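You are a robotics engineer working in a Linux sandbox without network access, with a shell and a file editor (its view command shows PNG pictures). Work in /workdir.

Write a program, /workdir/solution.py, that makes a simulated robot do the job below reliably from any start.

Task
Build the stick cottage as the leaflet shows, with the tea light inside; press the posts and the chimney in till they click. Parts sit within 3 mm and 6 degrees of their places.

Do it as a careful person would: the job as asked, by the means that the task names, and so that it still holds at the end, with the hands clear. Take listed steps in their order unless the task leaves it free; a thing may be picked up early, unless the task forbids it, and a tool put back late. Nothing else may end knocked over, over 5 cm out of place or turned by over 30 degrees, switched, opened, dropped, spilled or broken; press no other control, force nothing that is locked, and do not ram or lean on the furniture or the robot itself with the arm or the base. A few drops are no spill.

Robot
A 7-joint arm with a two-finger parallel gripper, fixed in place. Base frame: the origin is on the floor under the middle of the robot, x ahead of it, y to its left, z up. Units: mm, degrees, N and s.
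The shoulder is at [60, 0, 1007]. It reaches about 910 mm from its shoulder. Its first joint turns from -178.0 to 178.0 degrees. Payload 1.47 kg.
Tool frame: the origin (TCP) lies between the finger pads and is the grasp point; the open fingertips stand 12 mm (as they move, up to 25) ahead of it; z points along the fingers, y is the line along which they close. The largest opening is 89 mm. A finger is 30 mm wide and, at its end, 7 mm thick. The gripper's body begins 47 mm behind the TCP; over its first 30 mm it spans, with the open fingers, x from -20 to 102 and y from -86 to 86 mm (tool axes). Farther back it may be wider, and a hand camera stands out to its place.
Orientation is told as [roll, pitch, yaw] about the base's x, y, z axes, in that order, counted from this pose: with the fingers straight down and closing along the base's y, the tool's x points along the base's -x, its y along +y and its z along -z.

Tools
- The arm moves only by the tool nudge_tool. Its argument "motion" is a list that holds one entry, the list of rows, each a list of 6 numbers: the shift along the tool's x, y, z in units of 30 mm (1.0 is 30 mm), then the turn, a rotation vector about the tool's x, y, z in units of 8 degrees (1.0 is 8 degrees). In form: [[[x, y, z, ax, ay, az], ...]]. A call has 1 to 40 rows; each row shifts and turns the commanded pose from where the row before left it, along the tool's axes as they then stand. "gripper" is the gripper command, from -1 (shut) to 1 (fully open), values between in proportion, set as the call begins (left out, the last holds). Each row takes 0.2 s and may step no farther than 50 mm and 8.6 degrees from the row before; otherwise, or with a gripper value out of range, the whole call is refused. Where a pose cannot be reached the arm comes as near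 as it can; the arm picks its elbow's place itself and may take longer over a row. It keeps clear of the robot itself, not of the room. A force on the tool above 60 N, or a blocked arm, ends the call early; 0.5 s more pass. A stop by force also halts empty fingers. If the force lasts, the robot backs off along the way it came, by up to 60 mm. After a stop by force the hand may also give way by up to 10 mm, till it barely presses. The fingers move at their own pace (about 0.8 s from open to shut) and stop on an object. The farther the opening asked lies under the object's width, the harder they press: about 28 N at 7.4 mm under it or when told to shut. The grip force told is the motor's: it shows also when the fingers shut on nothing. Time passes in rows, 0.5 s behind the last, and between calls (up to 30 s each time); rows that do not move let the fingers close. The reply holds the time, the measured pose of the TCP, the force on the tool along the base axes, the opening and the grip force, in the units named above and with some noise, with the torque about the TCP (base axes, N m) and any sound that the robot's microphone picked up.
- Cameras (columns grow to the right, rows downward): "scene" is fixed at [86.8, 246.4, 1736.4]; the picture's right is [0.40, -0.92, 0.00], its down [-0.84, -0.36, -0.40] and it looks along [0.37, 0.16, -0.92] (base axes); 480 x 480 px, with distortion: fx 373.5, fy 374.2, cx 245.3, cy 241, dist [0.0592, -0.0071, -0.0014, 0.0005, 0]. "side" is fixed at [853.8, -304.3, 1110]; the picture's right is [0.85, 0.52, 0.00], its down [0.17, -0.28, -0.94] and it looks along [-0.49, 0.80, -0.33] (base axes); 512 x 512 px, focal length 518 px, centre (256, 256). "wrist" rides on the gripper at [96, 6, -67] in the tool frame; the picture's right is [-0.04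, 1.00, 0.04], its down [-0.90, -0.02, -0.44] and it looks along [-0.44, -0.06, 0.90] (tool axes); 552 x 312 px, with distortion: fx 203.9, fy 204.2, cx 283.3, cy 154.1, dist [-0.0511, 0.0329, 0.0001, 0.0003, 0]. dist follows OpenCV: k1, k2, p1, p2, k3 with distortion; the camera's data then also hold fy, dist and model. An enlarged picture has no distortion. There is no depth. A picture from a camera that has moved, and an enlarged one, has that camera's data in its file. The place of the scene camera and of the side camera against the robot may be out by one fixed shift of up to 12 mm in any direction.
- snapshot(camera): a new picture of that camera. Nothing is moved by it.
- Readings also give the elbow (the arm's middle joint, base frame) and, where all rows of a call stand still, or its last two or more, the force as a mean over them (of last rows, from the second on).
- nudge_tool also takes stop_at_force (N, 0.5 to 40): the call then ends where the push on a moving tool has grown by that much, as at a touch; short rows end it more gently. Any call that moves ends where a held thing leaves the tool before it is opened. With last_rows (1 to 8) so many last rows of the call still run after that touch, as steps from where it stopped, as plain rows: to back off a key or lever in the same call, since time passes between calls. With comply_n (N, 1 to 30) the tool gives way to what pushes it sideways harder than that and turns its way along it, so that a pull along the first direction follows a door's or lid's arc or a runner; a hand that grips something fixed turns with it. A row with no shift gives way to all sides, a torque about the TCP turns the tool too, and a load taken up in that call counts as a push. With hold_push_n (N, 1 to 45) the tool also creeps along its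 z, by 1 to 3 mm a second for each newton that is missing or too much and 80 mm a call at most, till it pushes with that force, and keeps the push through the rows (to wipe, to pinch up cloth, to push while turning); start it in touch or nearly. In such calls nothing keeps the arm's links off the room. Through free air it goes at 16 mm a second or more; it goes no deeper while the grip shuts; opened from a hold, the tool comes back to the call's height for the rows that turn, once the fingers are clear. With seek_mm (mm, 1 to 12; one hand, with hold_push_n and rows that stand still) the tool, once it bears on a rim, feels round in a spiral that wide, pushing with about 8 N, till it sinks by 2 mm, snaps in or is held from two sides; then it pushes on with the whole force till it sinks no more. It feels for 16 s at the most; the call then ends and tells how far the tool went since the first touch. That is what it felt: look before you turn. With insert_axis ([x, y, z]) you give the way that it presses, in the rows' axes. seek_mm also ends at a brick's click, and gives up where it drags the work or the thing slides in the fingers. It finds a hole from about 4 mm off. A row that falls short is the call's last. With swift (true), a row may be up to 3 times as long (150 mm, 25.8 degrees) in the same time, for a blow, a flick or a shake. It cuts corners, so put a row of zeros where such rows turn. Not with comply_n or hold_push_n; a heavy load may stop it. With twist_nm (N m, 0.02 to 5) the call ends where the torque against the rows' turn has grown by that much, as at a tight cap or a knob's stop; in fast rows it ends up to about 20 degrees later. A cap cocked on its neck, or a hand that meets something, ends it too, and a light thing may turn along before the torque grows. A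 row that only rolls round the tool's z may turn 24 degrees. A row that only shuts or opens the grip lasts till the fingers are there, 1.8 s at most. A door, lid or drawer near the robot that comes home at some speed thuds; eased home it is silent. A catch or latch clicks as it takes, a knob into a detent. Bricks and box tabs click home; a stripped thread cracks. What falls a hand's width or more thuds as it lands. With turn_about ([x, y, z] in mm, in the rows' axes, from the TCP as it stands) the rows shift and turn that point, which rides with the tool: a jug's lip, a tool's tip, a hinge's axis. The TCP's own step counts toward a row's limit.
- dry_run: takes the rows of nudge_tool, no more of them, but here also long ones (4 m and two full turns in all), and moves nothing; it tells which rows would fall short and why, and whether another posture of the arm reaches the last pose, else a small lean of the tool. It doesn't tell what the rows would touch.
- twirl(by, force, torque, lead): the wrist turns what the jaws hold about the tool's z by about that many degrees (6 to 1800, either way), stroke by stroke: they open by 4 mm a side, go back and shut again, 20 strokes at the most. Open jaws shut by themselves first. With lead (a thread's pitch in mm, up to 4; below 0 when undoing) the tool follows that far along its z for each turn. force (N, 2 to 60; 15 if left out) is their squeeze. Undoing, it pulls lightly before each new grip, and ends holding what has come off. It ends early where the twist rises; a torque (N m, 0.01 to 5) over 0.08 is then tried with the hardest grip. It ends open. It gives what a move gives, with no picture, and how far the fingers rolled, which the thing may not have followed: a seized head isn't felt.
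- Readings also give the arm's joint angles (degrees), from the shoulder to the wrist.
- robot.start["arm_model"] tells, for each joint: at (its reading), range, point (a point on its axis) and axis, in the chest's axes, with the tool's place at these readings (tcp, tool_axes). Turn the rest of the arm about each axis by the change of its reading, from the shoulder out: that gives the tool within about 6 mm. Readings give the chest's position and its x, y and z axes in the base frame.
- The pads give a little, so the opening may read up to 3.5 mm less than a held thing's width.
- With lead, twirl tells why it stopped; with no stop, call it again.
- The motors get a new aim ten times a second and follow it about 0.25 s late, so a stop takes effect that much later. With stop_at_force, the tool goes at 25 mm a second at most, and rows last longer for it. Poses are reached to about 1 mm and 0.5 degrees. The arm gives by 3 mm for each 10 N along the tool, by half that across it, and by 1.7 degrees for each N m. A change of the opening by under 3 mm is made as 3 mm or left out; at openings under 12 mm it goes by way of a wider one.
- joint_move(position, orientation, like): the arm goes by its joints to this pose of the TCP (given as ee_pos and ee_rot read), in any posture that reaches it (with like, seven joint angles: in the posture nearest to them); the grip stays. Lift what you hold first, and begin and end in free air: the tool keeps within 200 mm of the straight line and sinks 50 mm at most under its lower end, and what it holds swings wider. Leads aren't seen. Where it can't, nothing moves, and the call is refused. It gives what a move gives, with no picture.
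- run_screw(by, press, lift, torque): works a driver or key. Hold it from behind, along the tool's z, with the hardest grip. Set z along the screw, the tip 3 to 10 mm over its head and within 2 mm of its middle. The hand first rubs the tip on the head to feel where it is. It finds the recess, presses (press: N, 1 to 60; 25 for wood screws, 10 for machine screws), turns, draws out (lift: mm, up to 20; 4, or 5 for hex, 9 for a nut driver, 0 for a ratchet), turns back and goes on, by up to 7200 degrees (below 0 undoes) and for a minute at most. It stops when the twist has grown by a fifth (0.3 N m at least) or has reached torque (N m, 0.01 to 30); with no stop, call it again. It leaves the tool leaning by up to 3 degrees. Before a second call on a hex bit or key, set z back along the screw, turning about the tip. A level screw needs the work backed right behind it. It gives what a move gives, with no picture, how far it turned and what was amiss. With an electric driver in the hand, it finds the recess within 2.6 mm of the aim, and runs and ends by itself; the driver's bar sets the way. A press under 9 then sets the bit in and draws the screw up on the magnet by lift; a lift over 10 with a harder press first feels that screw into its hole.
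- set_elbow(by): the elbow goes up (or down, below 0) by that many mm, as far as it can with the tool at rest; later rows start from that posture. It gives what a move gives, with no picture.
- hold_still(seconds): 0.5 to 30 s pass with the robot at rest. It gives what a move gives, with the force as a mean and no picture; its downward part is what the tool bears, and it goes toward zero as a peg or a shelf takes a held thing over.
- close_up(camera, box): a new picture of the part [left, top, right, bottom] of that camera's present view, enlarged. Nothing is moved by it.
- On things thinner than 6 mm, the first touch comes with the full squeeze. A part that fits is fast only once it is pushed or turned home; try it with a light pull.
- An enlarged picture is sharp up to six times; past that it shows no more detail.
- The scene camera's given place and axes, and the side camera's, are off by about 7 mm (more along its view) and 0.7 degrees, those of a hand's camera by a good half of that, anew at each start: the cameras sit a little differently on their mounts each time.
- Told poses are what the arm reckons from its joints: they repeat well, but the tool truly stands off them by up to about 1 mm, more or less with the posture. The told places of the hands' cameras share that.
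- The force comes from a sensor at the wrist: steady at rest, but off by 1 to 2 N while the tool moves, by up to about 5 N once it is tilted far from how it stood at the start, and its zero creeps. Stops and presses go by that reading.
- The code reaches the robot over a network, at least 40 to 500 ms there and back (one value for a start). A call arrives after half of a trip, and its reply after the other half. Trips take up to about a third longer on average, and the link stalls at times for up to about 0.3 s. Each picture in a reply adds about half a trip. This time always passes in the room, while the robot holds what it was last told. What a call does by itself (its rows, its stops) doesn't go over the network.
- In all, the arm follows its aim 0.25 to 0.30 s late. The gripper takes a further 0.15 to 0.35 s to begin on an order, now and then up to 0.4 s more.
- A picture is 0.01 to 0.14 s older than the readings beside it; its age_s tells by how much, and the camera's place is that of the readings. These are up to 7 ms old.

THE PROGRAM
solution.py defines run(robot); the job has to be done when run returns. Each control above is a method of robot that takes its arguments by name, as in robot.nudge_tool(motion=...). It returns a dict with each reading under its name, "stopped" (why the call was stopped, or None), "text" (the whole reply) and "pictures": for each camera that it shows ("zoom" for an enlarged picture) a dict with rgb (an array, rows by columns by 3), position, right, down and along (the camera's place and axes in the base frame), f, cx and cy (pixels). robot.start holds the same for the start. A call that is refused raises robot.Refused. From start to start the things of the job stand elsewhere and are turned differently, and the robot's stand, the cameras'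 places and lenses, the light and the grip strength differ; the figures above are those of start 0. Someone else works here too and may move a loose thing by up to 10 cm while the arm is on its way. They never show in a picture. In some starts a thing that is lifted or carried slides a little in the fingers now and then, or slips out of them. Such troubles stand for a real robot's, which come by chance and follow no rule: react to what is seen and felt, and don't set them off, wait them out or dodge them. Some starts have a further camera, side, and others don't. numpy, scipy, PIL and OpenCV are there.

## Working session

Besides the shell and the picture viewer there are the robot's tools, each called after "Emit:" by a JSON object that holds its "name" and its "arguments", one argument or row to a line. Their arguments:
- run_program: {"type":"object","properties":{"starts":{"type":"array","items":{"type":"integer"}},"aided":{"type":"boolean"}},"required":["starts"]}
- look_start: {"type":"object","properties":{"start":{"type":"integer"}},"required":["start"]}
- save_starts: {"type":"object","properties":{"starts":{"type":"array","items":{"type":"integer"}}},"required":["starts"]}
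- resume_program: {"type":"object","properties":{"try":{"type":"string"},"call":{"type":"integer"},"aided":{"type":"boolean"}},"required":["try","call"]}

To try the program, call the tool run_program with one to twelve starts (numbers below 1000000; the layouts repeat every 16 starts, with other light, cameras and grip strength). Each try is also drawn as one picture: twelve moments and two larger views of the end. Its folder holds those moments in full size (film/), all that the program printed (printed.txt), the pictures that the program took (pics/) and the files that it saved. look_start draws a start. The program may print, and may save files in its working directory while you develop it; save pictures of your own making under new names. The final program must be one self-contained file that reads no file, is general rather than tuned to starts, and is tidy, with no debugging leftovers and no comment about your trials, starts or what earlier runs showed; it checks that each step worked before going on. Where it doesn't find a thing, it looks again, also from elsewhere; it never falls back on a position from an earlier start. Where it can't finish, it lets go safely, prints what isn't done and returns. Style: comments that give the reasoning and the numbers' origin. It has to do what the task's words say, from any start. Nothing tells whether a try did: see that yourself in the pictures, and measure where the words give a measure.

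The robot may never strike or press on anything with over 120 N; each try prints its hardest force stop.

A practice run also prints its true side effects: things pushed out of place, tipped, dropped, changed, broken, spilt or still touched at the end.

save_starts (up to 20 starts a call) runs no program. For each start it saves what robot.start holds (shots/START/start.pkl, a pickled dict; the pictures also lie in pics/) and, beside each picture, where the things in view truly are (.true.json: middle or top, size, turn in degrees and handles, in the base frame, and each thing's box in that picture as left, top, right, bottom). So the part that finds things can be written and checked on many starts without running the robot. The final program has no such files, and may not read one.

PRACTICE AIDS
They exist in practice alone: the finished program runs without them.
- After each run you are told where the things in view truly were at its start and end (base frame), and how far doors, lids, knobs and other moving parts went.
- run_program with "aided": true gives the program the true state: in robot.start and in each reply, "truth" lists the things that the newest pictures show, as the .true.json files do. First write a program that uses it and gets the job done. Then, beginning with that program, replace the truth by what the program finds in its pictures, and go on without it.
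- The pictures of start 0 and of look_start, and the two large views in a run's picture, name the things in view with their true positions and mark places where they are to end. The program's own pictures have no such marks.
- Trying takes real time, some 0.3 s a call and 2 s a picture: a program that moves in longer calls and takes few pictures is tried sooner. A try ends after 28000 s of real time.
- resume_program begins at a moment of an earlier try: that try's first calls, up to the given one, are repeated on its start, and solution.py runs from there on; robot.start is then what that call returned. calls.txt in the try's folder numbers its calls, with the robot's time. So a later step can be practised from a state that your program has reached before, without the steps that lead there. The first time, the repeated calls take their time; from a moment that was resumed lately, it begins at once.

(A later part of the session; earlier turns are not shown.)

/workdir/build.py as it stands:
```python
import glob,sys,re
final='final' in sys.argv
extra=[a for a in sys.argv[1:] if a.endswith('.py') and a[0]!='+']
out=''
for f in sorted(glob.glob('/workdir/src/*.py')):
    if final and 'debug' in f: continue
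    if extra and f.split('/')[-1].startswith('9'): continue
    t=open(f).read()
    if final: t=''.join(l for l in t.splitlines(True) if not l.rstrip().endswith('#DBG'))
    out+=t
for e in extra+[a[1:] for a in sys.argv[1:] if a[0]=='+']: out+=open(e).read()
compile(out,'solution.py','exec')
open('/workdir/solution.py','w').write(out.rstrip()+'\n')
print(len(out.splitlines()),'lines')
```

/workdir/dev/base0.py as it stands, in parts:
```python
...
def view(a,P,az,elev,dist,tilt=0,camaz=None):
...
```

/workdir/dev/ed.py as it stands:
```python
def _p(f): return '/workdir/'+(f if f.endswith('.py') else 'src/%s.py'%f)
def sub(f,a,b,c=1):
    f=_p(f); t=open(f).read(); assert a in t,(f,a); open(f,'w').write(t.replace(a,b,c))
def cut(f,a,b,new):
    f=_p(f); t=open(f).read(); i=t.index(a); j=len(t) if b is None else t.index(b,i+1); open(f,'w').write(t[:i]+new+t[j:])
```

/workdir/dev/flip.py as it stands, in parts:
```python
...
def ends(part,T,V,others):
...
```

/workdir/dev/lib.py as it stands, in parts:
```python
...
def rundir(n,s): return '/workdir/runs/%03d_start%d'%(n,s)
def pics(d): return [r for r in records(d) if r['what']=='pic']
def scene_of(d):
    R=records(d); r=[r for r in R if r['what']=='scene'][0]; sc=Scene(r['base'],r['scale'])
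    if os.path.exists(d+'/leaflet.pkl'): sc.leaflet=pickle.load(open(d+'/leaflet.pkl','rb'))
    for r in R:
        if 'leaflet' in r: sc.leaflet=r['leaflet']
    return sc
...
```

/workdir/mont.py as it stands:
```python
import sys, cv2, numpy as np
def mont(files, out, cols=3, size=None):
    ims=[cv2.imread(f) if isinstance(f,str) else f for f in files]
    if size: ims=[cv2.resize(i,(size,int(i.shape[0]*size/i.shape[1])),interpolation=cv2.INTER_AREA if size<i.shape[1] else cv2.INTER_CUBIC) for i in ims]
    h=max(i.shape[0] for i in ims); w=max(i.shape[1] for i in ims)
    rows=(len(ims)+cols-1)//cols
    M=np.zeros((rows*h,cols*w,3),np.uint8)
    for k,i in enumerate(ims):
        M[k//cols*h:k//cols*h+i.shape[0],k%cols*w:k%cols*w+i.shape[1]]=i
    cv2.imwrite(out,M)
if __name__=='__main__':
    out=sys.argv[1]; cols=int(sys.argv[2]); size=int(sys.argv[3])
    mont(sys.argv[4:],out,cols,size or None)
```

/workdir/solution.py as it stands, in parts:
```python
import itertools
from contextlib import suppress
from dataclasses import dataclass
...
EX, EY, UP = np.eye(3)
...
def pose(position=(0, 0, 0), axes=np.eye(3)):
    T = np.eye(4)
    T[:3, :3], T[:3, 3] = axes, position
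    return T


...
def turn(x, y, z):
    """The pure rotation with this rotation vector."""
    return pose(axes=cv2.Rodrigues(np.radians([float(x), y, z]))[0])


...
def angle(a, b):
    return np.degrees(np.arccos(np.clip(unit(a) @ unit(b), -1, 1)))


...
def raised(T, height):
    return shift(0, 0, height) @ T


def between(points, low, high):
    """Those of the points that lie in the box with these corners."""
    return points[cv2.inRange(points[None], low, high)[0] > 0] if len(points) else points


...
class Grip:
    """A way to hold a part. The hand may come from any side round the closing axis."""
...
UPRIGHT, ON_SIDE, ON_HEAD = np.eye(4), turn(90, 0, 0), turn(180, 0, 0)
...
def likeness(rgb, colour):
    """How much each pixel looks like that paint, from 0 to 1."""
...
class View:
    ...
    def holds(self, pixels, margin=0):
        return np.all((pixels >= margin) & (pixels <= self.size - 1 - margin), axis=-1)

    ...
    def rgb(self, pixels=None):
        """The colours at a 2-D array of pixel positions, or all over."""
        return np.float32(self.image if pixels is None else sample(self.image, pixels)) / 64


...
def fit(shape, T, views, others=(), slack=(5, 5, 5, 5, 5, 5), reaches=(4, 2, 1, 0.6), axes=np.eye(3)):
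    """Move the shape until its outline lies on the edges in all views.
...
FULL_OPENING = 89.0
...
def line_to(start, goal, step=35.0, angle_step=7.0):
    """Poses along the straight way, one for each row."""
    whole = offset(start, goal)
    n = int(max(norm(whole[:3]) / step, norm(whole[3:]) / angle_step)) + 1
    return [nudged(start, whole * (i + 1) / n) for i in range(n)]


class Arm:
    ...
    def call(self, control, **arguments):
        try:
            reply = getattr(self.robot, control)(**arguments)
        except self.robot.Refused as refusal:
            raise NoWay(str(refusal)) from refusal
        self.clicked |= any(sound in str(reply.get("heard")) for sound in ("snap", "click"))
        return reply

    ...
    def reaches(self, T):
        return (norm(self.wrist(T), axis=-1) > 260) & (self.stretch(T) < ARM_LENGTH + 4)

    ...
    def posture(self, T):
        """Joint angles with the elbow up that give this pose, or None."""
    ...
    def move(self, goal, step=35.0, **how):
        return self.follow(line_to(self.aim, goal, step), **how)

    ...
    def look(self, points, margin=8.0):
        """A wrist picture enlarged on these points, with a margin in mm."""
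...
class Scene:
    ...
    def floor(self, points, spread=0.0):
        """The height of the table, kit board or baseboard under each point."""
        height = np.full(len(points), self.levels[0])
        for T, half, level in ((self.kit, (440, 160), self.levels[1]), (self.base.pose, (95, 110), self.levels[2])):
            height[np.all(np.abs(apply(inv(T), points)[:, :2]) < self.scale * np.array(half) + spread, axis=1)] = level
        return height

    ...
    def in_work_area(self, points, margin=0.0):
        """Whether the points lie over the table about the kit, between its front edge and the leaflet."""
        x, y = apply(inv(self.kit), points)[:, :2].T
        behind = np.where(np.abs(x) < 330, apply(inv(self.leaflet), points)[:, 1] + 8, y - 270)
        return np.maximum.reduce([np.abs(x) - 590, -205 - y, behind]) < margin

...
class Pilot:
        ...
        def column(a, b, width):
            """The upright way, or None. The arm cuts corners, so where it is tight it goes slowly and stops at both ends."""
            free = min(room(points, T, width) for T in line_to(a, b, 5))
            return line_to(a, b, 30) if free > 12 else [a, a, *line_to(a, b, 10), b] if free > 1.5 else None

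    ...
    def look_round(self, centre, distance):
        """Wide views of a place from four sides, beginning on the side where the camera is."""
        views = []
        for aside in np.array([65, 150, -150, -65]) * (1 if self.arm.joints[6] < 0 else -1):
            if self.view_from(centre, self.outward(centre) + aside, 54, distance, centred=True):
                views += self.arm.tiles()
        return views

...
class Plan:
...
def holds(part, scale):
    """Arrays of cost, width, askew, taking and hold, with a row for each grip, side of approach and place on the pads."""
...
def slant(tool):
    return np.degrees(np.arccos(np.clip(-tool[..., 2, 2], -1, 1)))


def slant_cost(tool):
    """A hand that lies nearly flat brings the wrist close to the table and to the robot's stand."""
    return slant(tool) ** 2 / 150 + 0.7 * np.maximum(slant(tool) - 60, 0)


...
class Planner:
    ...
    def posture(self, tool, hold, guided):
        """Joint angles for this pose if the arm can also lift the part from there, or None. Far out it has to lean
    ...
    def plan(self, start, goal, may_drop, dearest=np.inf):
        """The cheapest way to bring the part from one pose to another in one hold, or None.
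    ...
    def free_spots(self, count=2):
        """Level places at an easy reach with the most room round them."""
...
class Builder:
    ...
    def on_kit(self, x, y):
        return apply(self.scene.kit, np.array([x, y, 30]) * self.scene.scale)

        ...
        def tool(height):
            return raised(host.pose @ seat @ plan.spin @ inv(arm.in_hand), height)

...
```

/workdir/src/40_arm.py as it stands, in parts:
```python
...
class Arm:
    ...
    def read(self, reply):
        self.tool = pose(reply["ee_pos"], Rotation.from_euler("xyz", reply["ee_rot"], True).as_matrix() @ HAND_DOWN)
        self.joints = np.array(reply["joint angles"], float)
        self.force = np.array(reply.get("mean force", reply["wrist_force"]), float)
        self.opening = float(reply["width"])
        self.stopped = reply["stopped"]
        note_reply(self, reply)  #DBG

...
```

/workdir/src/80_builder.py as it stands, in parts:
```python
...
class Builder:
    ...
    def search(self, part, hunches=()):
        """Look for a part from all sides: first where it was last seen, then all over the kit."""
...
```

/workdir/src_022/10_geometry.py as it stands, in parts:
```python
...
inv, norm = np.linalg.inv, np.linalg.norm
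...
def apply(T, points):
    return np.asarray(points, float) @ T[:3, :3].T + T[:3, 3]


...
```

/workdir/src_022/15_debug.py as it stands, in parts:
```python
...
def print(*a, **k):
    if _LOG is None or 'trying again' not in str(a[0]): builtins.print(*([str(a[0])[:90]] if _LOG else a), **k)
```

Emit:
{"name": "run_program", "arguments": {
  "starts": [331,333,334,335,336,337],
  "aided": true
}}

```text
start 331: the program ran to its end; ended at 2151 s after 1342 calls; force stops 0; side effects: sc light on the floor; picture: runs/023_start331/film.png
truly, at the start (base frame, mm): plain wall panel middle [439.0, 628.0, 776.0], turned -48.0 degrees; window panel middle [345.0, 734.0, 776.0], turned -48.0 degrees; window panel middle [362.0, 559.0, 776.0], turned -48.0 degrees; door panel middle [281.0, 657.0, 776.0], turned -24.0 degrees; battery tea light middle [453.0, 211.0, 753.0], turned 159.0 degrees; stick roof middle [685.0, 301.0, 773.0], turned 115.0 degrees; picket fence middle [657.0, 129.0, 761.0], turned 149.0 degrees; picket fence middle [739.0, 169.0, 761.0], turned 133.0 degrees; grooved post middle [306.0, 459.0, 790.0], turned -48.0 degrees; grooved post middle [267.0, 502.0, 790.0], turned -48.0 degrees; grooved post middle [228.0, 546.0, 790.0], turned -48.0 degrees; grooved post middle [189.0, 589.0, 790.0], turned -48.0 degrees; chimney middle [537.0, 184.0, 747.0], turned 31.0 degrees; cottage kit board middle [488.0, 419.0, 744.0], turned -48.0 degrees; garden baseboard middle [502.0, 431.0, 747.0], turned -48.0 degrees
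truly, at the end (base frame, mm): plain wall panel middle [561.0, 487.0, 792.0], turned -48.0 degrees; window panel middle [481.0, 491.0, 792.0], turned -138.0 degrees; window panel middle [558.0, 407.0, 792.0], turned 43.0 degrees; door panel middle [503.0, 448.0, 757.0], turned -132.0 degrees; battery tea light middle [181.0, 721.0, 17.0], turned -35.0 degrees; stick roof middle [520.0, 449.0, 867.0], turned 132.0 degrees; picket fence middle [402.0, 409.0, 765.0], turned 132.0 degrees; picket fence middle [469.0, 336.0, 765.0], turned -48.0 degrees; grooved post middle [523.0, 529.0, 793.0], turned -137.0 degrees; grooved post middle [599.0, 445.0, 793.0], turned -47.0 degrees; grooved post middle [439.0, 452.0, 793.0], turned -47.0 degrees; grooved post middle [516.0, 369.0, 793.0], turned -47.0 degrees; chimney middle [520.0, 449.0, 908.0], turned 81.0 degrees; cottage kit board middle [486.0, 417.0, 744.0], turned -48.0 degrees; garden baseboard middle [500.0, 431.0, 747.0], turned -48.0 degrees
The cottage is built.

start 333: the program ran to its end; ended at 2005 s after 1528 calls; force stops 0; side effects: sc chimney on the floor; picture: runs/023_start333/film.png
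truly, at the start (base frame, mm): plain wall panel middle [450.0, 407.0, 776.0], turned -57.0 degrees; window panel middle [369.0, 531.0, 776.0], turned -57.0 degrees; window panel middle [359.0, 347.0, 776.0], turned -57.0 degrees; door panel middle [277.0, 488.0, 776.0], turned 8.0 degrees; battery tea light middle [465.0, -75.0, 755.0], turned -97.0 degrees; stick roof middle [631.0, 47.0, 772.0], turned -52.0 degrees; picket fence middle [591.0, -169.0, 760.0], turned 123.0 degrees; picket fence middle [653.0, -110.0, 760.0], turned 116.0 degrees; grooved post middle [288.0, 229.0, 788.0], turned -68.0 degrees; grooved post middle [270.0, 286.0, 788.0], turned 107.0 degrees; grooved post middle [218.0, 354.0, 790.0], turned -57.0 degrees; grooved post middle [185.0, 406.0, 790.0], turned 123.0 degrees; chimney middle [484.0, -120.0, 745.0], turned -127.0 degrees; garden baseboard middle [484.0, 193.0, 744.0], turned -57.0 degrees; cottage kit board middle [468.0, 182.0, 742.0], turned -57.0 degrees; leaflet middle [725.0, 374.0, 866.0], turned -49.0 degrees
truly, at the end (base frame, mm): plain wall panel middle [558.0, 241.0, 791.0], turned -57.0 degrees; window panel middle [476.0, 258.0, 791.0], turned -147.0 degrees; window panel middle [541.0, 159.0, 791.0], turned -147.0 degrees; door panel middle [458.0, 176.0, 791.0], turned 123.0 degrees; battery tea light middle [509.0, 208.0, 764.0], turned 177.0 degrees; stick roof middle [508.0, 208.0, 871.0], turned -57.0 degrees; picket fence middle [436.0, 100.0, 764.0], turned 123.0 degrees; picket fence middle [380.0, 187.0, 764.0], turned 123.0 degrees; grooved post middle [525.0, 290.0, 793.0], turned 33.0 degrees; grooved post middle [590.0, 191.0, 793.0], turned 33.0 degrees; grooved post middle [426.0,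 226.0, 793.0], turned -57.0 degrees; grooved post middle [491.0, 126.0, 793.0], turned 33.0 degrees; chimney middle [352.0, 127.0, 6.0], turned -57.0 degrees; garden baseboard middle [485.0, 193.0, 744.0], turned -57.0 degrees; cottage kit board middle [468.0, 182.0, 742.0], turned -57.0 degrees; leaflet middle [725.0, 374.0, 866.0], turned -49.0 degrees
The cottage is built.

start 334: the program ran to its end; ended at 2529 s after 1996 calls; force stops 0; side effects: sc light on the floor; picture: runs/023_start334/film.png
truly, at the start (base frame, mm): plain wall panel middle [247.0, 574.0, 784.0], turned -42.0 degrees; window panel middle [140.0, 671.0, 784.0], turned -42.0 degrees; window panel middle [176.0, 495.0, 784.0], turned -42.0 degrees; door panel middle [51.0, 574.0, 784.0], turned 180.0 degrees; battery tea light middle [469.0, 172.0, 764.0], turned -138.0 degrees; stick roof middle [526.0, 278.0, 780.0], turned -113.0 degrees; picket fence middle [522.0, 66.0, 769.0], turned 138.0 degrees; picket fence middle [587.0, 137.0, 769.0], turned 138.0 degrees; grooved post middle [130.0, 387.0, 798.0], turned -42.0 degrees; grooved post middle [86.0, 427.0, 798.0], turned -42.0 degrees; grooved post middle [42.0, 467.0, 798.0], turned -42.0 degrees; grooved post middle [-3.0, 507.0, 798.0], turned -42.0 degrees; chimney middle [520.0, 16.0, 754.0], turned -84.0 degrees; garden baseboard middle [332.0, 380.0, 754.0], turned -42.0 degrees; cottage kit board middle [319.0, 366.0, 751.0], turned -42.0 degrees; leaflet middle [537.0, 588.0, 879.0], turned -36.0 degrees
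truly, at the end (base frame, mm): plain wall panel middle [390.0, 444.0, 800.0], turned 138.0 degrees; window panel middle [308.0, 439.0, 800.0], turned -132.0 degrees; window panel middle [394.0, 362.0, 800.0], turned -132.0 degrees; door panel middle [312.0, 358.0, 800.0], turned -42.0 degrees; battery tea light middle [929.0, -200.0, 25.0], turned -166.0 degrees; stick roof middle [351.0, 402.0, 877.0], turned -42.0 degrees; picket fence middle [237.0, 348.0, 773.0], turned -42.0 degrees; picket fence middle [311.0, 281.0, 773.0], turned 138.0 degrees; grooved post middle [346.0, 482.0, 801.0], turned 49.0 degrees; grooved post middle [432.0, 405.0, 801.0], turned -42.0 degrees; grooved post middle [269.0, 396.0, 801.0], turned -42.0 degrees; grooved post middle [355.0, 319.0, 801.0], turned -42.0 degrees; chimney middle [897.0, 271.0, 754.0], turned 80.0 degrees; cottage kit board middle [319.0, 366.0, 751.0], turned -42.0 degrees; garden baseboard middle [333.0, 381.0, 754.0], turned -42.0 degrees
The cottage is built.

start 335: the program ran to its end; ended at 1721 s after 1259 calls; force stops 1, the hardest at 60 N; side effects: none; picture: runs/023_start335/film.png
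truly, at the start (base frame, mm): plain wall panel middle [553.0, 513.0, 780.0], turned -52.0 degrees; window panel middle [466.0, 624.0, 780.0], turned -52.0 degrees; window panel middle [482.0, 437.0, 780.0], turned 106.0 degrees; door panel middle [369.0, 570.0, 780.0], turned 47.0 degrees; battery tea light middle [574.0, 114.0, 760.0], turned -84.0 degrees; stick roof middle [724.0, 126.0, 776.0], turned 31.0 degrees; picket fence middle [706.0, -14.0, 765.0], turned 112.0 degrees; picket fence middle [789.0, 18.0, 765.0], turned 131.0 degrees; grooved post middle [415.0, 328.0, 792.0], turned 121.0 degrees; grooved post middle [374.0, 400.0, 793.0], turned -52.0 degrees; grooved post middle [338.0, 445.0, 793.0], turned -52.0 degrees; grooved post middle [286.0, 513.0, 792.0], turned 56.0 degrees; chimney middle [824.0, -102.0, 743.0], turned 102.0 degrees
truly, at the end (base frame, mm): plain wall panel middle [667.0, 364.0, 795.0], turned -52.0 degrees; window panel middle [589.0, 374.0, 795.0], turned -143.0 degrees; window panel middle [657.0, 285.0, 795.0], turned 38.0 degrees; door panel middle [578.0, 296.0, 795.0], turned 128.0 degrees; battery tea light middle [623.0, 330.0, 769.0], turned 24.0 degrees; stick roof middle [623.0, 330.0, 870.0], turned 127.0 degrees; picket fence middle [503.0, 301.0, 769.0], turned 128.0 degrees; picket fence middle [563.0, 223.0, 769.0], turned -52.0 degrees; grooved post middle [633.0, 409.0, 796.0], turned 127.0 degrees; grooved post middle [701.0, 319.0, 796.0], turned -53.0 degrees; grooved post middle [544.0, 340.0, 796.0], turned -53.0 degrees; grooved post middle [612.0, 251.0, 796.0], turned 37.0 degrees; chimney middle [623.0, 330.0, 911.0], turned -47.0 degrees; cottage kit board middle [587.0, 302.0, 748.0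], turned -52.0 degrees; garden baseboard middle [601.0, 314.0, 750.0], turned -53.0 degrees
The cottage is built.

start 336: the program ran to its end; ended at 2413 s after 1619 calls; force stops 0; side effects: sc light on the floor; picture: runs/023_start336/film.png
truly, at the start (base frame, mm): plain wall panel middle [320.0, 676.0, 776.0], turned -37.0 degrees; window panel middle [196.0, 775.0, 776.0], turned 169.0 degrees; window panel middle [257.0, 593.0, 776.0], turned -37.0 degrees; door panel middle [140.0, 664.0, 776.0], turned -88.0 degrees; battery tea light middle [205.0, 425.0, 752.0], turned -59.0 degrees; stick roof middle [586.0, 391.0, 772.0], turned 56.0 degrees; picket fence middle [631.0, 197.0, 760.0], turned 143.0 degrees; picket fence middle [695.0, 296.0, 760.0], turned 137.0 degrees; grooved post middle [220.0, 482.0, 790.0], turned -129.0 degrees; grooved post middle [174.0, 518.0, 790.0], turned 143.0 degrees; grooved post middle [152.0, 546.0, 788.0], turned 151.0 degrees; grooved post middle [56.0, 605.0, 788.0], turned 143.0 degrees; chimney middle [660.0, 131.0, 746.0], turned -150.0 degrees; cottage kit board middle [408.0, 477.0, 743.0], turned -37.0 degrees; garden baseboard middle [419.0, 492.0, 746.0], turned -37.0 degrees
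truly, at the end (base frame, mm): plain wall panel middle [471.0, 559.0, 791.0], turned -37.0 degrees; window panel middle [390.0, 549.0, 791.0], turned -128.0 degrees; window panel middle [481.0, 480.0, 791.0], turned -128.0 degrees; door panel middle [401.0, 469.0, 791.0], turned 143.0 degrees; battery tea light middle [118.0, 217.0, 17.0], turned -105.0 degrees; stick roof middle [435.0, 515.0, 867.0], turned 143.0 degrees; picket fence middle [326.0, 453.0, 764.0], turned -37.0 degrees; picket fence middle [405.0, 393.0, 764.0], turned -38.0 degrees; grooved post middle [425.0, 594.0, 793.0], turned -37.0 degrees; grooved post middle [516.0, 524.0, 793.0], turned 142.0 degrees; grooved post middle [355.0, 503.0, 793.0], turned 143.0 degrees; grooved post middle [446.0, 434.0, 793.0], turned 143.0 degrees; chimney middle [435.0, 515.0, 909.0], turned 117.0 degrees; cottage kit board middle [408.0, 477.0, 743.0], turned -38.0 degrees; garden baseboard middle [419.0, 493.0, 746.0], turned -37.0 degrees
The cottage is built.

start 337: the program ran to its end; ended at 1743 s after 953 calls; force stops 0; side effects: none; picture: runs/023_start337/film.png
truly, at the start (base frame, mm): plain wall panel middle [380.0, 551.0, 778.0], turned -47.0 degrees; window panel middle [283.0, 655.0, 778.0], turned -47.0 degrees; window panel middle [304.0, 480.0, 778.0], turned -47.0 degrees; door panel middle [212.0, 558.0, 778.0], turned 24.0 degrees; battery tea light middle [328.0, 262.0, 758.0], turned 105.0 degrees; stick roof middle [724.0, 199.0, 774.0], turned -141.0 degrees; picket fence middle [609.0, 52.0, 762.0], turned 121.0 degrees; picket fence middle [661.0, 71.0, 762.0], turned 131.0 degrees; grooved post middle [250.0, 377.0, 791.0], turned -47.0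 degrees; grooved post middle [210.0, 420.0, 791.0], turned 131.0 degrees; grooved post middle [170.0, 463.0, 791.0], turned 38.0 degrees; grooved post middle [129.0, 506.0, 791.0], turned -47.0 degrees; chimney middle [574.0, -4.0, 748.0], turned -167.0 degrees; cottage kit board middle [433.0, 341.0, 745.0], turned -47.0 degrees; garden baseboard middle [447.0, 354.0, 748.0], turned -47.0 degrees
truly, at the end (base frame, mm): plain wall panel middle [509.0, 412.0, 793.0], turned -47.0 degrees; window panel middle [429.0, 414.0, 793.0], turned -137.0 degrees; window panel middle [506.0, 331.0, 793.0], turned -137.0 degrees; door panel middle [426.0, 334.0, 793.0], turned 133.0 degrees; battery tea light middle [468.0, 372.0, 766.0], turned -120.0 degrees; stick roof middle [468.0, 373.0, 869.0], turned -47.0 degrees; picket fence middle [350.0, 331.0, 766.0], turned 133.0 degrees; picket fence middle [418.0, 259.0, 766.0], turned 133.0 degrees; grooved post middle [470.0, 453.0, 794.0], turned -137.0 degrees; grooved post middle [548.0, 370.0, 794.0], turned 132.0 degrees; grooved post middle [387.0, 375.0, 794.0], turned 44.0 degrees; grooved post middle [465.0, 292.0, 794.0], turned -136.0 degrees; chimney middle [468.0, 373.0, 910.0], turned 122.0 degrees; cottage kit board middle [433.0, 341.0, 745.0], turned -47.0 degrees; garden baseboard middle [448.0, 354.0, 748.0], turned -47.0 degrees
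The cottage is built.
```

```bash
cd /workdir && python3 build.py && export OMP_NUM_THREADS=1 OPENBLAS_NUM_THREADS=1 && python3 dev/sm.py 23 | sed -E 's/(s0\.[0-5][0-9]; ){4,}/s..; /g'; for s in 331 333 334 335 336 337; do echo == $s; awk '/^STEP tea/{p=1} /MISHAP/{if(p)exit} p' runs/023_start$s/log.txt | grep "^      \." | tail -5 | sed 's/  */ /g; s/ q \[[^]]*\]//; s/F \[[^]]*\]//' | cut -c1-130; done
```

```text
2202 lines
331(L11) t2149 snaps 5 BUILT creep 1.9 n13 worst 864.5 light tilt 91| post@135:DROP; post@138:SLIP; s0.90; tea @288:DROP; s..; !! Hopeless the tea light is nowhere to be seen; plai@663:DROP; s0.85; plai:detour; plai@699:the fingers didn't close on the plain wall; s0.86; plai:detour; wind@800:DROP; s0.81; wind:detour; wind@838:SLID; wind@849:rim; wind@903:SLIP; s0.83; wind:detour; door@999:DROP; s0.72; !! Hopeless there is no way to get at the door panel as it lies; roof@1032:the roof isn't where it was; s0.85; roof@1077:DROP; s0.75; chim:detour; chim@1148:DROP; s0.91; fenc@1226:DROP; s0.64; fenc:detour; fenc@1276:rim; fenc@1325:SLID
333(L13) t2004 snaps 4 BUILT creep 0.8 n13 worst 924.2 imney tilt 85| post@142:DROP; s0.87; post:detour; post@206:SLIP; s0.92; post@246:SLID; post@255:rim; tea @372:DROP; s0.78; plai@445:DROP; s0.74; plai:detour; plai@507:SLID; plai@520:rim; plai@521:SLID; plai@546:rim; wind@582:DROP; s0.78; wind:detour; door@709:DROP; s0.79; door:detour; door@748:SLID; roof@809:DROP; s0.74; chim@870:the chimney isn't where it was; s..; !! Hopeless the chimney is nowhere to be seen; fenc@1256:DROP; s0.74; s0.78; fenc:detour; fenc@1326:there is no clear way up for the arm; fenc:detour; fenc@1343:there is no clear way up for the arm; fenc:detour; fenc:detour; fenc@1398:rim; fenc@1410:rim; fenc@1420:rim; fenc@1444:SLID; fenc@1476:SLID; fenc@1486:rim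; fenc@1487:SLID; fenc@1496:rim; fenc@1497:SLID; fenc@1507:rim; fenc@1508:SLID
334(L14) t2527 snaps 4 BUILT creep 1.0 n13 worst 1119.7 light tilt 180| post@149:DROP; s0.88; post:detour; post@215:SLID; tea @337:DROP; s..; !! Hopeless the tea light is nowhere to be seen; plai@724:DROP; s0.80; plai:detour; plai@772:SLIP; s0.84; wind@843:DROP; s0.86; s0.88; wind:detour; wind@914:the fingers didn't close on the window panel; s0.78; s0.78; wind:detour; wind@1006:there is no clear way for the arm; wind:detour; wind@1029:rim; wind@1047:the window panel doesn't show in the fingers; wind@1059:the window panel isn't where it was; s0.75; wind:detour; wind@1099:SLID; door@1180:DROP; s0.83; door:detour; door@1247:SLID; roof@1282:DROP; s0.85; roof@1313:the roof isn't where it was; s0.84; chim@1388:DROP; s..; !! Hopeless the chimney is nowhere to be seen; fenc@1773:DROP; s0.64; s0.70; fenc:detour; fenc:detour; fenc@1883:rim; fenc@1894:rim; fenc@1905:rim; fenc@1976:rim
335(L15) t1720 snaps 5 BUILT creep 1.0 n13 worst 2.0 panel tilt 0| post@132:DROP; post@141:the post isn't where it was; s0.91; s0.89; post:detour; tea @349:DROP; s0.69; tea :detour; plai@444:DROP; s0.88; plai:detour; wind@539:DROP; s0.82; door@634:DROP; s0.73; door:detour; door@682:rim; door@698:SLID; door@712:rim; door@715:the door panel isn't where it was; s0.67; roof@785:DROP; s0.82; chim@855:DROP; s0.73; chim:detour; fenc@954:DROP; s0.78; s0.78; s0.75; s0.70; s0.72; s0.77; fenc:detour; fenc:detour
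336(L0) t2411 snaps 5 BUILT creep 1.5 n13 worst 864.7 light tilt 0| post@136:DROP; s0.88; s0.89; post:detour; post@208:SLID; post@243:rim; post@253:rim; post@264:rim; post@275:rim; post@286:rim; post@298:rim; post@308:rim; tea @426:DROP; s..; !! Hopeless the tea light is nowhere to be seen; plai@802:DROP; s0.73; plai:detour; wind@900:DROP; s0.85; s0.71; s0.85; s0.82; s0.87; s0.85; wind@1083:there is no clear way for the arm; s0.83; wind:detour; wind:detour; wind@1222:rim; door@1241:DROP; s0.69; s0.73; door:detour; roof@1367:DROP; s0.83; roof@1406:SLID; chim@1441:DROP; s0.90; fenc@1520:DROP; s0.79
337(L1) t1740 snaps 5 BUILT creep 0.8 n13 worst 1.3 imney tilt 0| post@143:DROP; s0.87; post:detour; tea @323:DROP; s0.80; tea :detour; tea :detour; tea @409:SLID; plai@441:DROP; s0.85; plai:detour; wind@532:DROP; s0.71; door@626:DROP; s0.77; door@664:SLID; roof@696:DROP; s0.76; chim@769:DROP; s0.87; fenc@848:DROP; s0.76; fenc@933:rim
== 331
 .283 t440/592 [446.0, 206.1, 768.5] [-5.4, 6.1, -151.2]  w 32.80 
 .284 t442/595 [445.4, 206.2, 798.4] [-5.5, 6.1, -151.2]  w 32.80 
 .286 t445/599 [472.0, 287.4, 886.7] [0.4, 2.9, -112.7]  w 32.80 
 .287 t447/601 [490.9, 349.4, 886.8] [2.9, -3.4, -85.1]  w 42.90 {'heard': 'thud'}
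 .288 t450/603 [491.0, 349.1, 886.9] [2.9, -3.4, -85.2]  w 0.00 {'heard': 'thud, thud'}
== 333
 .367 t460/649 [465.5, -75.5, 799.4] [0.9, 0.0, 134.7]  w 34.80 
 .368 t461/650 [465.4, -75.5, 799.3] [0.9, 0.0, 134.7]  w 34.80 {'out of reach, approached as far as the arm can': 'row 1'}
 .370 t462/652 [465.2, -76.3, 830.0] [0.9, 0.0, 134.7]  w 34.80 
 .371 t464/653 [468.1, -57.6, 898.3] [0.9, 0.1, 134.7]  w 44.40 
 .372 t466/655 [468.1, -58.0, 898.1] [0.7, -0.3, 134.6]  w 0.00 
== 334
 .332 t411/587 [469.0, 173.0, 779.9] [0.6, -0.3, -125.5]  w 33.60 
 .333 t414/590 [468.6, 173.2, 810.6] [0.6, -0.3, -125.5]  w 33.60 
 .335 t415/592 [459.9, 189.6, 891.9] [0.7, 0.0, -125.1]  w 33.60 
 .336 t417/594 [393.0, 319.6, 893.4] [-0.2, -0.2, -120.0]  w 43.70 {'heard': 'thud, thud, thud, thud'}
 .337 t419/596 [393.6, 318.8, 893.1] [-0.3, -0.2, -120.0]  w 0.00 {'heard': 'thud'}
== 335
 .344 t432/623 [572.9, 115.6, 806.1] [0.0, -2.7, -34.0]  w 32.90 {'stops so far': '1, the hardest at 60 N'}
 .345 t432/624 [572.8, 115.6, 806.0] [0.0, -2.7, -34.0]  w 32.90 {'out of reach, approached as far as the arm can': 'row 1', 'stop
 .347 t435/627 [611.8, 274.6, 888.4] [0.0, -0.3, -49.5]  w 32.90 {'stops so far': '1, the hardest at 60 N'}
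 .348 t436/629 [621.2, 329.4, 836.9] [0.0, 0.0, -52.1]  w 43.20 {'heard': 'thud', 'stops so far': '1, the hardest at 60 N'}
 .349 t439/631 [621.2, 329.5, 837.1] [0.0, 0.0, -52.1]  w 0.00 {'stops so far': '1, the hardest at 60 N'}
== 336
 .421 t559/792 [200.5, 417.2, 769.4] [6.2, 7.4, -111.0]  w 33.10 
 .422 t561/795 [200.5, 417.5, 798.7] [6.2, 7.3, -111.0]  w 33.10 
 .424 t562/797 [200.3, 417.7, 860.2] [6.2, 7.3, -111.0]  w 33.10 
 .425 t564/799 [236.6, 433.4, 888.2] [3.4, 6.4, -129.0]  w 42.90 {'heard': 'thud'}
 .426 t567/801 [236.4, 433.3, 888.2] [3.4, 6.4, -129.0]  w 0.00 {'heard': 'thud, thud, thud'}
== 337
 .318 t540/696 [328.0, 263.2, 773.1] [0.4, -0.3, -141.1]  w 33.30 
 .319 t542/700 [327.6, 263.6, 803.8] [0.4, -0.3, -141.1]  w 33.30 
 .321 t544/702 [328.3, 263.0, 832.6] [0.4, -0.3, -141.1]  w 33.30 
 .322 t546/705 [397.1, 317.8, 855.7] [-0.8, -0.2, -131.8]  w 42.90 
 .323 t549/707 [396.8, 317.8, 855.7] [-0.8, -0.2, -131.8]  w 0.00 
```

```bash
cd /workdir && export OMP_NUM_THREADS=1 OPENBLAS_NUM_THREADS=1 && python3 - <<'E'
import re,glob
for f in sorted(glob.glob('/workdir/runs/*/log.txt')):
    L=open(f).read().splitlines(); step=''
    for i,l in enumerate(L):
        if l.startswith('STEP'): step=l[5:]
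        if l.startswith('MISHAP') and 'left the tool' in l:
            r=[x for x in L[:i] if x.startswith('      .')][-1]
            w=float(re.search(r' w ([\d.]+)',r).group(1))
            s=[x for x in L[i:] if x.startswith('searched')][:1]
            print(f[14:26],step,'| thud' if 'thud' in r else '|',s and re.search(r'-?\d\.\d\d',s[0]).group())
E
grep -B8 -A6 "hardest at 60" runs/023_start335/log.txt | head -24 | sed 's/  */ /g' | cut -c1-230
```

```text
017_start202 plain wall | 0.69
017_start209 window panel | thud 0.86
018_start208 window panel | 0.82
018_start208 window panel | 0.82
018_start208 window panel | 0.82
018_start208 window panel | 0.82
019_start300 post | thud 0.88
019_start300 plain wall | thud 0.84
019_start300 plain wall | 0.84
019_start300 window panel | 0.79
019_start302 tea light | thud 0.82
020_start304 post | thud 0.87
020_start304 roof | 0.78
020_start310 post | thud 0.81
020_start310 fence | 0.65
020_start311 post | 0.86
020_start311 roof | 0.78
020_start312 post | thud 0.90
020_start312 door panel | thud 0.83
020_start313 post | 0.82
020_start313 fence | 0.72
021_start324 post | 0.76
021_start324 post | 0.41
021_start324 post | 0.41
021_start324 post | 0.41
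021_start324 post | 0.41
021_start324 post | 0.41
021_start324 post | thud 0.41
022_start327 post | thud 0.89
022_start328 chimney | thud 0.89
022_start332 plain wall | 0.81
023_start331 post | 0.90
023_start331 window panel | thud 0.83
023_start333 post | thud 0.92
023_start334 plain wall | 0.84
 .125 t152/243 [414.5, 328.0, 829.5] [0.0, -0.3, -58.8] F [0. 0.1 0.7] w 33.10 q [30, 14, 12, 124, -5, 42, -74] 
 pic 62
confirm [ 0.15 -0.07 -0.06 -0.06 -0.06 -0.31] 0.86
 shown 0.98
 shown 0.89
 .127 t154/247 [414.5, 328.0, 829.7] [0.0, 0.2, -58.8] F [0. 0. 0.7] w 14.90 q [29, 14, 13, 124, -4, 42, -75] 
 .128 t157/250 [414.3, 328.6, 859.5] [0.0, 0.2, -58.8] F [0.2 0.1 0.5] w 14.90 q [29, 10, 13, 123, -3, 46, -76] 
 .130 t159/254 [629.8, 405.6, 941.2] [1.7, -0.3, -52.0] F [0.7 0.4 0.7] w 14.90 q [31, 54, 11, 40, -9, 84, -89] 
 .131 t161/256 [632.7, 409.6, 871.5] [0.3, -0.3, -52.0] F [0.3 0.1 2.4] w 25.20 q [31, 58, 10, 45, -9, 77, -89] stopped in row 4: the force on the tool passed its limit at 60 N (the readings are from after the stop); the commanded
 .132 t163/261 [632.7, 409.7, 872.0] [0.3, -0.3, -52.0] F [0.2 0. 2.4] w 3.60 q [31, 58, 10, 45, -9, 77, -89] {'stops so far': '1, the hardest at 60 N'}
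MISHAP DROPPED
 .133 t164/264 [632.7, 409.7, 872.0] [0.3, -0.3, -52.0] F [0.2 0.1 2.9] w 3.60 q [31, 58, 10, 45, -9, 77, -89] {'stops so far': '1, the hardest at 60 N'}
 .135 t172/274 [409.3, 352.6, 880.9] [0.3, -0.1, 128.1] F [0.2 0. 0.5] w 3.60 q [51, 11, -6, 118, 1, 51, 95] {'stops so far': '1, the hardest at 60 N'}
 .136 t173/275 [410.6, 354.6, 876.9] [-0.3, -0.1, 128.1] F [0.2 0.1 0.4] w 3.60 q [51, 11, -6, 118, 1, 49, 95] {'stops so far': '1, the hardest at 60 N'}
 .137 t174/277 [409.6, 353.9, 876.6] [0.2, -0.1, 128.1] F [0. 0. 0.5] w 3.60 q [51, 11, -6, 118, 2, 50, 95] {'stops so far': '1, the hardest at 60 N'}
 .138 t176/279 [409.9, 353.8, 869.0] [0.3, -0.1, 128.1] F [0. 0.1 0.9] w 3.60 q [51, 12, -6, 118, 2, 49, 95] stopped in row 5: the force on the tool changed by as much as was asked; the commanded pose now lies on the row's line, a
 .139 t178/282 [409.9, 353.8, 869.1] [0.3, -0.1, 128.1] F [0. 0.2 0.9] w 13.90 q [51, 12, -6, 118, 2, 49, 95] {'stops so far': '1, the hardest at 60 N'}
 pic 63
 .141 t180/286 [409.7, 353.9, 924.5] [0.3, -0.1, 128.1] F [0.1 0.2 0.5] w 13.90 q [51, 7, -6, 114, 1, 57, 96] {'stops so far': '1, the hardest at 60 N'}
 pic 64
confirm [-2.85 -2.43 1.7 -1.01 2.22 -4.03] 0.21
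 shown 0.64
 shown 0.09
MISHAP the post isn't where it was
```

```bash
cd /workdir && cat > dev/track.py <<'E'
import sys; sys.path.insert(0,'/workdir/dev')
from lib import *
n,s,name=sys.argv[1].split(':'); d=rundir(int(n),int(s)); sc=scene_of(d); last=None
for p in pics(d):
    for t in p['truth'] or []:
        if name in t['name']:
            k=np.array(t['centre'])
            if last is None or norm(k-last)>3: print('(last seen %s)'%(last is not None and m),p['n'],apply(inv(sc.kit),k).round(),t['tilt'])
            last=k; m=p['n']
E
python3 dev/track.py 23:333:chimney; python3 dev/track.py 23:333:light; python3 dev/track.py 23:333:roof;  python3 dev/track.py 23:334:chimney
```

```text
(last seen False) 0 [ 261. -152.    8.] 85
(last seen 131) 132 [ -18. -127. -731.] 85
(last seen False) 0 [ 213. -143.   18.] 0
(last seen 132) 133 [ 257. -186.    9.] 0
(last seen 150) 151 [ 2. 48. 57.] 1
(last seen 151) 152 [-0. 47. 43.] 1
(last seen 152) 153 [ 0. 49. 28.] 0
(last seen False) 0 [202.  63.  35.] 0
(last seen 263) 264 [ 21.  52. 139.] 7
(last seen 281) 282 [  1.  48. 165.] 1
(last seen 282) 283 [ -0.  48. 150.] 0
(last seen 283) 284 [ -0.  48. 135.] 0
(last seen False) 0 [ 383. -125.    7.] 85
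(last seen 580) 581 [  2.  34. 173.] 85
(last seen 840) 841 [492. 317.   7.] 180
```

```bash
cd /workdir && cp -r src src_023 && for f in src/*.py; do case $f in *debug*) continue;; esac; awk -v f=$(basename $f .py) 'length>120 && !/#DBG$/ {print f":"NR": "$0}' $f; done
```

```text
25_kinds:52:                grips=[Grip((0, 0, 21), EY, 19, 12, 2), Grip((0, 0, 8), EY, 16, 5, 2, cost=15),   # by the cap, by the shaft
25_kinds:57:                     Grip((0, 0, 32), EX, 60, 8, 1, cost=30, askew=18), Grip((0, 0, 9), EX, 60, 8, 1, cost=35, askew=18),   # end to end
25_kinds:66:                        *(Grip((x, 0, 39.6), UP, 79.2, 5, 1, cost=30 + x, askew=24) for x in (0, 20, 40))],   # edge to edge
30_vision:69:         """The pixels that these (shape, pose) cover, or cover in that paint. A shape's later solids hide its earlier ones."""
30_vision:89:     return np.concatenate([cv2.remap(image, p, None, cv2.INTER_LINEAR, borderMode=cv2.BORDER_REPLICATE) for p in pieces])
30_vision:234:             deep, within, inner, outer, beyond = (view.rgb(pixels + k * line.normals[rows]) for k in (-13, -4, -2, 2, 4))
40_arm:155:         poses = [T for a, b in zip([self.aim] + poses, poses) for T in line_to(a, b, 46, 8)]   # a row's limits, less a margin
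40_arm:220:         self.read(self.call("joint_move", position=goal[:3, 3].tolist(), orientation=angles.tolist(), like=posture.tolist()))
50_scene:51:         return np.vstack([apply(self.leaflet, np.c_[x, 5 + 0.6 * z, z]), apply(self.kit, np.c_[0 * y - 630, y, height])])
50_scene:112:     local = between((points - tool[:3, 3]) @ tool[:3, :3], (middles - halves).min(0) - enough, (middles + halves).max(0) + enough)
50_scene:132:                       (turn(*(miss[0] * (1 - share) + miss[1] * share)) @ T)[:3, :3]) for share, T in zip(shares, turns)]
50_scene:162:             """The upright way, or None. The arm cuts corners, so where it is tight it goes slowly and stops at both ends."""
50_scene:175:                 up, down = column(raised(start, min(7, a[2, 3] - start[2, 3])), a, arm.opening), column(b, goal, opening)
60_setup:9:     contours = cv2.findContours(np.uint8(likeness(view.rgb(), colour) > 0.5), cv2.RETR_EXTERNAL, cv2.CHAIN_APPROX_NONE)[0]
70_finding:126:     return min(angle(T[2, :3], (rest @ spin)[2, :3]) for rest in [UPRIGHT, *part.kind.rests] for spin in part.kind.spins)
70_finding:130:     """The light and dark blotches in a panel's paint, on a millimetre grid; zero where unseen. Both faces have the same."""
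70_finding:138:         bare = smooth * cv2.erode(np.float32(view.holds(pixels) & (likeness(rgb, part.kind.colour) > 0.9)), np.ones((7, 7)))
75_planning:43:         if grip.least <= bite <= grip.bite and inset >= max(grip.least, min(bite, 3)) and side * inset > -PAD_HALF_WIDTH:
75_planning:44:             costs.append(grip.cost + 40 * (1 / (bite + 1) - 1 / (grip.bite + 1) + 1 / (inset + 1) - 1 / (PAD_HALF_WIDTH + 1)))
75_planning:51:     """Arrays of cost, width, askew, taking and hold, with a row for each grip, side of approach and place on the pads."""
75_planning:66:                     taking = hold = pose(anchor) @ turn(*np.cross(grip.axis, EY) * askew) @ pose(deeper - anchor) @ square
75_planning:109:                 opening = np.clip(width + 2 * play, 12, FULL_OPENING)   # the fingers get to less than 12 mm only by way of more
75_planning:133:         """A quick sieve for an array of tool poses (holds by spins): within reach, and the fingertips over the floor."""
75_planning:134:         can = (slant(tools) < most_slant) & (np.abs(tools[..., 2, 1]) < np.sin(np.radians(most_roll))) & self.arm.reaches(tools)
75_planning:151:         least = costs + sum(np.where(can, slant_cost(T), np.inf).min(1) for can, T in ((can_pick, picks), (can_place, places)))
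75_planning:174:                     best = Plan(spun @ taking, spun @ hold, approach, width, inv(goal) @ end @ inv(spun), short, release, total)
75_planning:185:         merit = np.minimum(free, reach + 20) + 0.4 * np.minimum(airy, 150) - 0.1 * np.abs(norm(spots - self.arm.shoulder, axis=1) - 600)
75_planning:195:         for at, rest, yaw in itertools.product(self.free_spots(), part.kind.steady, (0, 45, -45, 90, -90, 135, -135, 180)):
75_planning:233:             return np.sum((near.query(points, distance_upper_bound=3)[0] < 3) | (points[:, 2] < scene.floor(points) - 2))
75_planning:238:             if all(scene.in_work_area(end.mean(0) - np.outer((15, 40), scene.kit[:3, 1]))):   # and well back from the table's edge
75_planning:241:                 options.append((3 * np.sqrt(snagged) - airy + 0.1 * abs(norm(end.mean(0) - self.arm.shoulder) - 600), way * length))
80_builder:23:         views = [view for at in ((-300, -10), (0, -70), (320, -20)) for view in self.pilot.look_round(self.on_kit(*at), 330)]
80_builder:80:         T, share = fit(host.shape, host.pose, [arm.look(host.corners)], others, (1.5, 1.5, 0.05, 0.02, 0.02, 0.15), (3, 2, 1, 0.6))
80_builder:166:             if short < np.clip(entry - plan.short - 3, 2.5, 9):   # it is past the rim, if perhaps lower in the fingers than seen
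80_builder:171:             if short + plan.short < entry - 20 or arm.move(raised(arm.aim, entry + 22 - short - plan.short), step=5, touch=5):
```

```bash
cd /workdir && python3 - <<'E'
import sys; sys.path.insert(0,'dev')
from ed import *
def lines(f,edits):
    p='/workdir/src/%s.py'%f; L=open(p).read().split('\n')
    for k in sorted(edits,key=lambda k:-(k if isinstance(k,int) else k[0])):
        a,b=(k,k) if isinstance(k,int) else k
        L[a-1:b]=edits[k].split('\n')
    open(p,'w').write('\n'.join(L))
lines('25_kinds',{
52:'''               grips=[Grip((0, 0, 21), EY, 19, 12, 2),   # by the cap
                      Grip((0, 0, 8), EY, 16, 5, 2, cost=15),   # by the shaft''',
57:'''                    Grip((0, 0, 32), EX, 60, 8, 1, cost=30, askew=18),   # by the rail's ends
                    Grip((0, 0, 9), EX, 60, 8, 1, cost=35, askew=18),   # by the foot's ends''',
66:'''                       *(Grip((x, 0, 39.6), UP, 79.2, 5, 1, cost=30 + x, askew=24)   # edge to edge
                         for x in (0, 20, 40))],'''})
lines('30_vision',{
69:'''        """The pixels that these (shape, pose) cover, or cover in that paint. Later solids hide earlier ones."""''',
89:'''    return np.concatenate([cv2.remap(image, piece, None, cv2.INTER_LINEAR, borderMode=cv2.BORDER_REPLICATE)
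                           for piece in pieces])''',
234:'''            deep, within, inner, outer, beyond = (view.rgb(pixels + across * line.normals[rows])
                                                  for across in (-13, -4, -2, 2, 4))'''})
lines('40_arm',{
155:'''        # Leaning may have made a row longer than the 50 mm and 8.6 degrees that are allowed.
        poses = [T for a, b in zip([self.aim] + poses, poses) for T in line_to(a, b, 46, 8)]''',
220:'''        self.read(self.call("joint_move", position=goal[:3, 3].tolist(), orientation=angles.tolist(),
                            like=posture.tolist()))'''})
lines('50_scene',{
51:'''        sheet, wall = np.c_[x, 5 + 0.6 * z, z], np.c_[0 * y - 630, y, height]
        return np.vstack([apply(self.leaflet, sheet), apply(self.kit, wall)])''',
112:'''    low, high = (middles - halves).min(0) - enough, (middles + halves).max(0) + enough
    local = between((points - tool[:3, 3]) @ tool[:3, :3], low, high)''',
132:'''                      (turn(*(miss[0] * (1 - share) + miss[1] * share)) @ T)[:3, :3])
                 for share, T in zip(shares, turns)]''',
162:'''            """The upright way, or None. The arm cuts corners, so a tight way is slow and has a stop at both ends."""''',
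175:'''                up = column(raised(start, min(7, a[2, 3] - start[2, 3])), a, arm.opening)
                down = column(b, goal, opening)'''})
lines('60_setup',{9:'''    mask = np.uint8(likeness(view.rgb(), colour) > 0.5)
    contours = cv2.findContours(mask, cv2.RETR_EXTERNAL, cv2.CHAIN_APPROX_NONE)[0]'''})
lines('70_finding',{
126:'''    return min(angle(T[2, :3], (rest @ spin)[2, :3])
               for rest in [UPRIGHT, *part.kind.rests] for spin in part.kind.spins)''',
130:'''    """The blotches in a panel's paint, on a millimetre grid; zero where unseen. Both faces have the same."""''',
138:'''        painted = view.holds(pixels) & (likeness(rgb, part.kind.colour) > 0.9)
        bare = smooth * cv2.erode(np.float32(painted), np.ones((7, 7)))'''})
lines('75_planning',{
(43,44):'''        if grip.least <= bite <= grip.bite and inset >= max(grip.least, min(bite, 3)) and side * inset > -PAD_HALF:
            scant = 1 / (bite + 1) - 1 / (grip.bite + 1) + 1 / (inset + 1) - 1 / (PAD_HALF + 1)
            costs.append(grip.cost + 40 * scant)''',
51:'''    """Arrays of cost, width, askew, taking and hold: a row for each grip, side of approach and place on the pads."""''',
66:'''                    swerve = pose(anchor) @ turn(*np.cross(grip.axis, EY) * askew) @ pose(deeper - anchor)
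                    taking = hold = swerve @ square''',
109:'''                opening = np.clip(width + 2 * play, 12, FULL_OPENING)   # under 12 mm the fingers go by way of more''',
(133,134):'''        """A quick sieve for an array of tool poses (holds by spins): within reach, the fingertips over the floor."""
        can = (slant(tools) < most_slant) & (np.abs(tools[..., 2, 1]) < np.sin(np.radians(most_roll)))
        can &= self.arm.reaches(tools)''',
151:'''        least = costs + sum(np.where(can, slant_cost(T), np.inf).min(1)
                            for can, T in ((can_pick, picks), (can_place, places)))''',
174:'''                    spin = inv(goal) @ end @ inv(spun)
                    best = Plan(spun @ taking, spun @ hold, approach, width, spin, short, release, total)''',
185:'''        awkward = np.abs(norm(spots - self.arm.shoulder, axis=1) - EASY_REACH)
        merit = np.minimum(free, reach + 20) + 0.4 * np.minimum(airy, 150) - 0.1 * awkward''',
195:'''        yaws = (0, 45, -45, 90, -90, 135, -135, 180)
        for at, rest, yaw in itertools.product(self.free_spots(), part.kind.steady, yaws):''',
233:'''            touching = near.query(points, distance_upper_bound=3)[0] < 3
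            return np.sum(touching | (points[:, 2] < scene.floor(points) - 2))''',
238:'''            overrun = end.mean(0) - np.outer((15, 40), scene.kit[:3, 1])   # it stays well back from the table's edge
            if all(scene.in_work_area(overrun)):''',
241:'''                awkward = abs(norm(end.mean(0) - self.arm.shoulder) - EASY_REACH)
                options.append((3 * np.sqrt(snagged) - airy + 0.1 * awkward, way * length))'''})
sub('75_planning','PAD_HALF_WIDTH','PAD_HALF',99)
sub('75_planning','PAD_HALF = 15.5\n','PAD_HALF = 15.5     # half the width of a finger pad\nEASY_REACH = 600.0  # from the shoulder; there the hand can turn and lean every way\n')
lines('80_builder',{
23:'''        places = [self.on_kit(-300, -10), self.on_kit(0, -70), self.on_kit(320, -20)]   # left, front and right
        views = [view for place in places for view in self.pilot.look_round(place, 330)]''',
80:'''        creep = (1.5, 1.5, 0.05, 0.02, 0.02, 0.15)
        T, share = fit(host.shape, host.pose, [arm.look(host.corners)], others, creep, (3, 2, 1, 0.6))''',
166:'''            if short < np.clip(entry - plan.short - 3, 2.5, 9):   # past the rim, if perhaps held lower than seen''',
171:'''            over = short + plan.short
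            if over < entry - 20 or arm.move(raised(arm.aim, entry + 22 - over), step=5, touch=5):'''})
sub('10_geometry','import itertools\n','''"""Builds the stick cottage in the leaflet's order: posts, tea light, walls, roof, chimney, fences.

The baseboard is found first and serves to set the wrist camera right. Then every part is located by fitting
its shape to pictures from several sides. For each step a hold is planned that can both take the part and set it
in; the part is looked at before it is taken, in the fingers and once it sits, and posts and chimney are pressed
until they click. A part that has been moved or has slipped out is looked for and taken as it lies.

The sizes of the kit and of the hand were measured on enlarged pictures. Forces and the arm's give come from the
robot's description and its force sensor. Planning costs have no unit: they only rank the options.
"""

import itertools
''')
E
python3 build.py final && awk 'length>120' solution.py; grep -n -i "note(\|keep(\|DBG\|dev_\|start [0-9]\|trial\|runs\b" solution.py; cat > dev/lint.py <<'E'
import ast,builtins,collections,re
t=open('/workdir/solution.py').read(); T=ast.parse(t)
st=collections.Counter(); ld=collections.Counter()
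for n in ast.walk(T):
    if isinstance(n,ast.Name): (ld if isinstance(n.ctx,ast.Load) else st)[n.id]+=1
    elif isinstance(n,ast.Attribute): (ld if isinstance(n.ctx,ast.Load) else st)[n.attr]+=1
    elif isinstance(n,(ast.FunctionDef,ast.ClassDef)): st[n.name]+=1
    elif isinstance(n,ast.arg): st[n.arg]+=1
    elif isinstance(n,ast.alias): st[n.asname or n.name]+=1
    elif isinstance(n,ast.ExceptHandler) and n.name: st[n.name]+=1
print('unused',[k for k in st if not ld[k]])
print('undefined',{n.id for n in ast.walk(T) if isinstance(n,ast.Name) and n.id not in st and not hasattr(builtins,n.id)})
for f in ast.walk(T):
    if isinstance(f,ast.FunctionDef):
        s={n.id for n in ast.walk(f) if isinstance(n,ast.Name) and not isinstance(n.ctx,ast.Load)}|{a.arg for a in f.args.args}
        l={n.id for n in ast.walk(f) if isinstance(n,ast.Name) and isinstance(n.ctx,ast.Load)}
        if s-l-{'_','self'}: print(f.name,s-l-{'_','self'})
E
python3 dev/lint.py; sed -n '/^def run/,$p' solution.py
```

```text
2177 lines
178:    """Origin: the middle of the top; y runs from the garden path to the back."""
198:    """Origin: the shoulder above the tenon. A groove runs up each side and opens out at the top."""
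236:    """Origin: the middle of the underside; the ridge runs along y."""
unused ['run', '__init__', '__str__', '_']
undefined set()
confirm {'share'}
def run(robot):
    arm, builder = Arm(robot), None
    try:
        builder = Builder(arm, calibrate(arm, find_baseboard(arm)))
        builder.build()
        print("The cottage is built.")
    except (Mishap, Hopeless) as trouble:
        if builder is not None:
            with suppress(Mishap):
                builder.recover()
        print(f"Stopped: {trouble}. Not done: {', '.join(map(str, builder.to_do() if builder else STEPS))}.")
```

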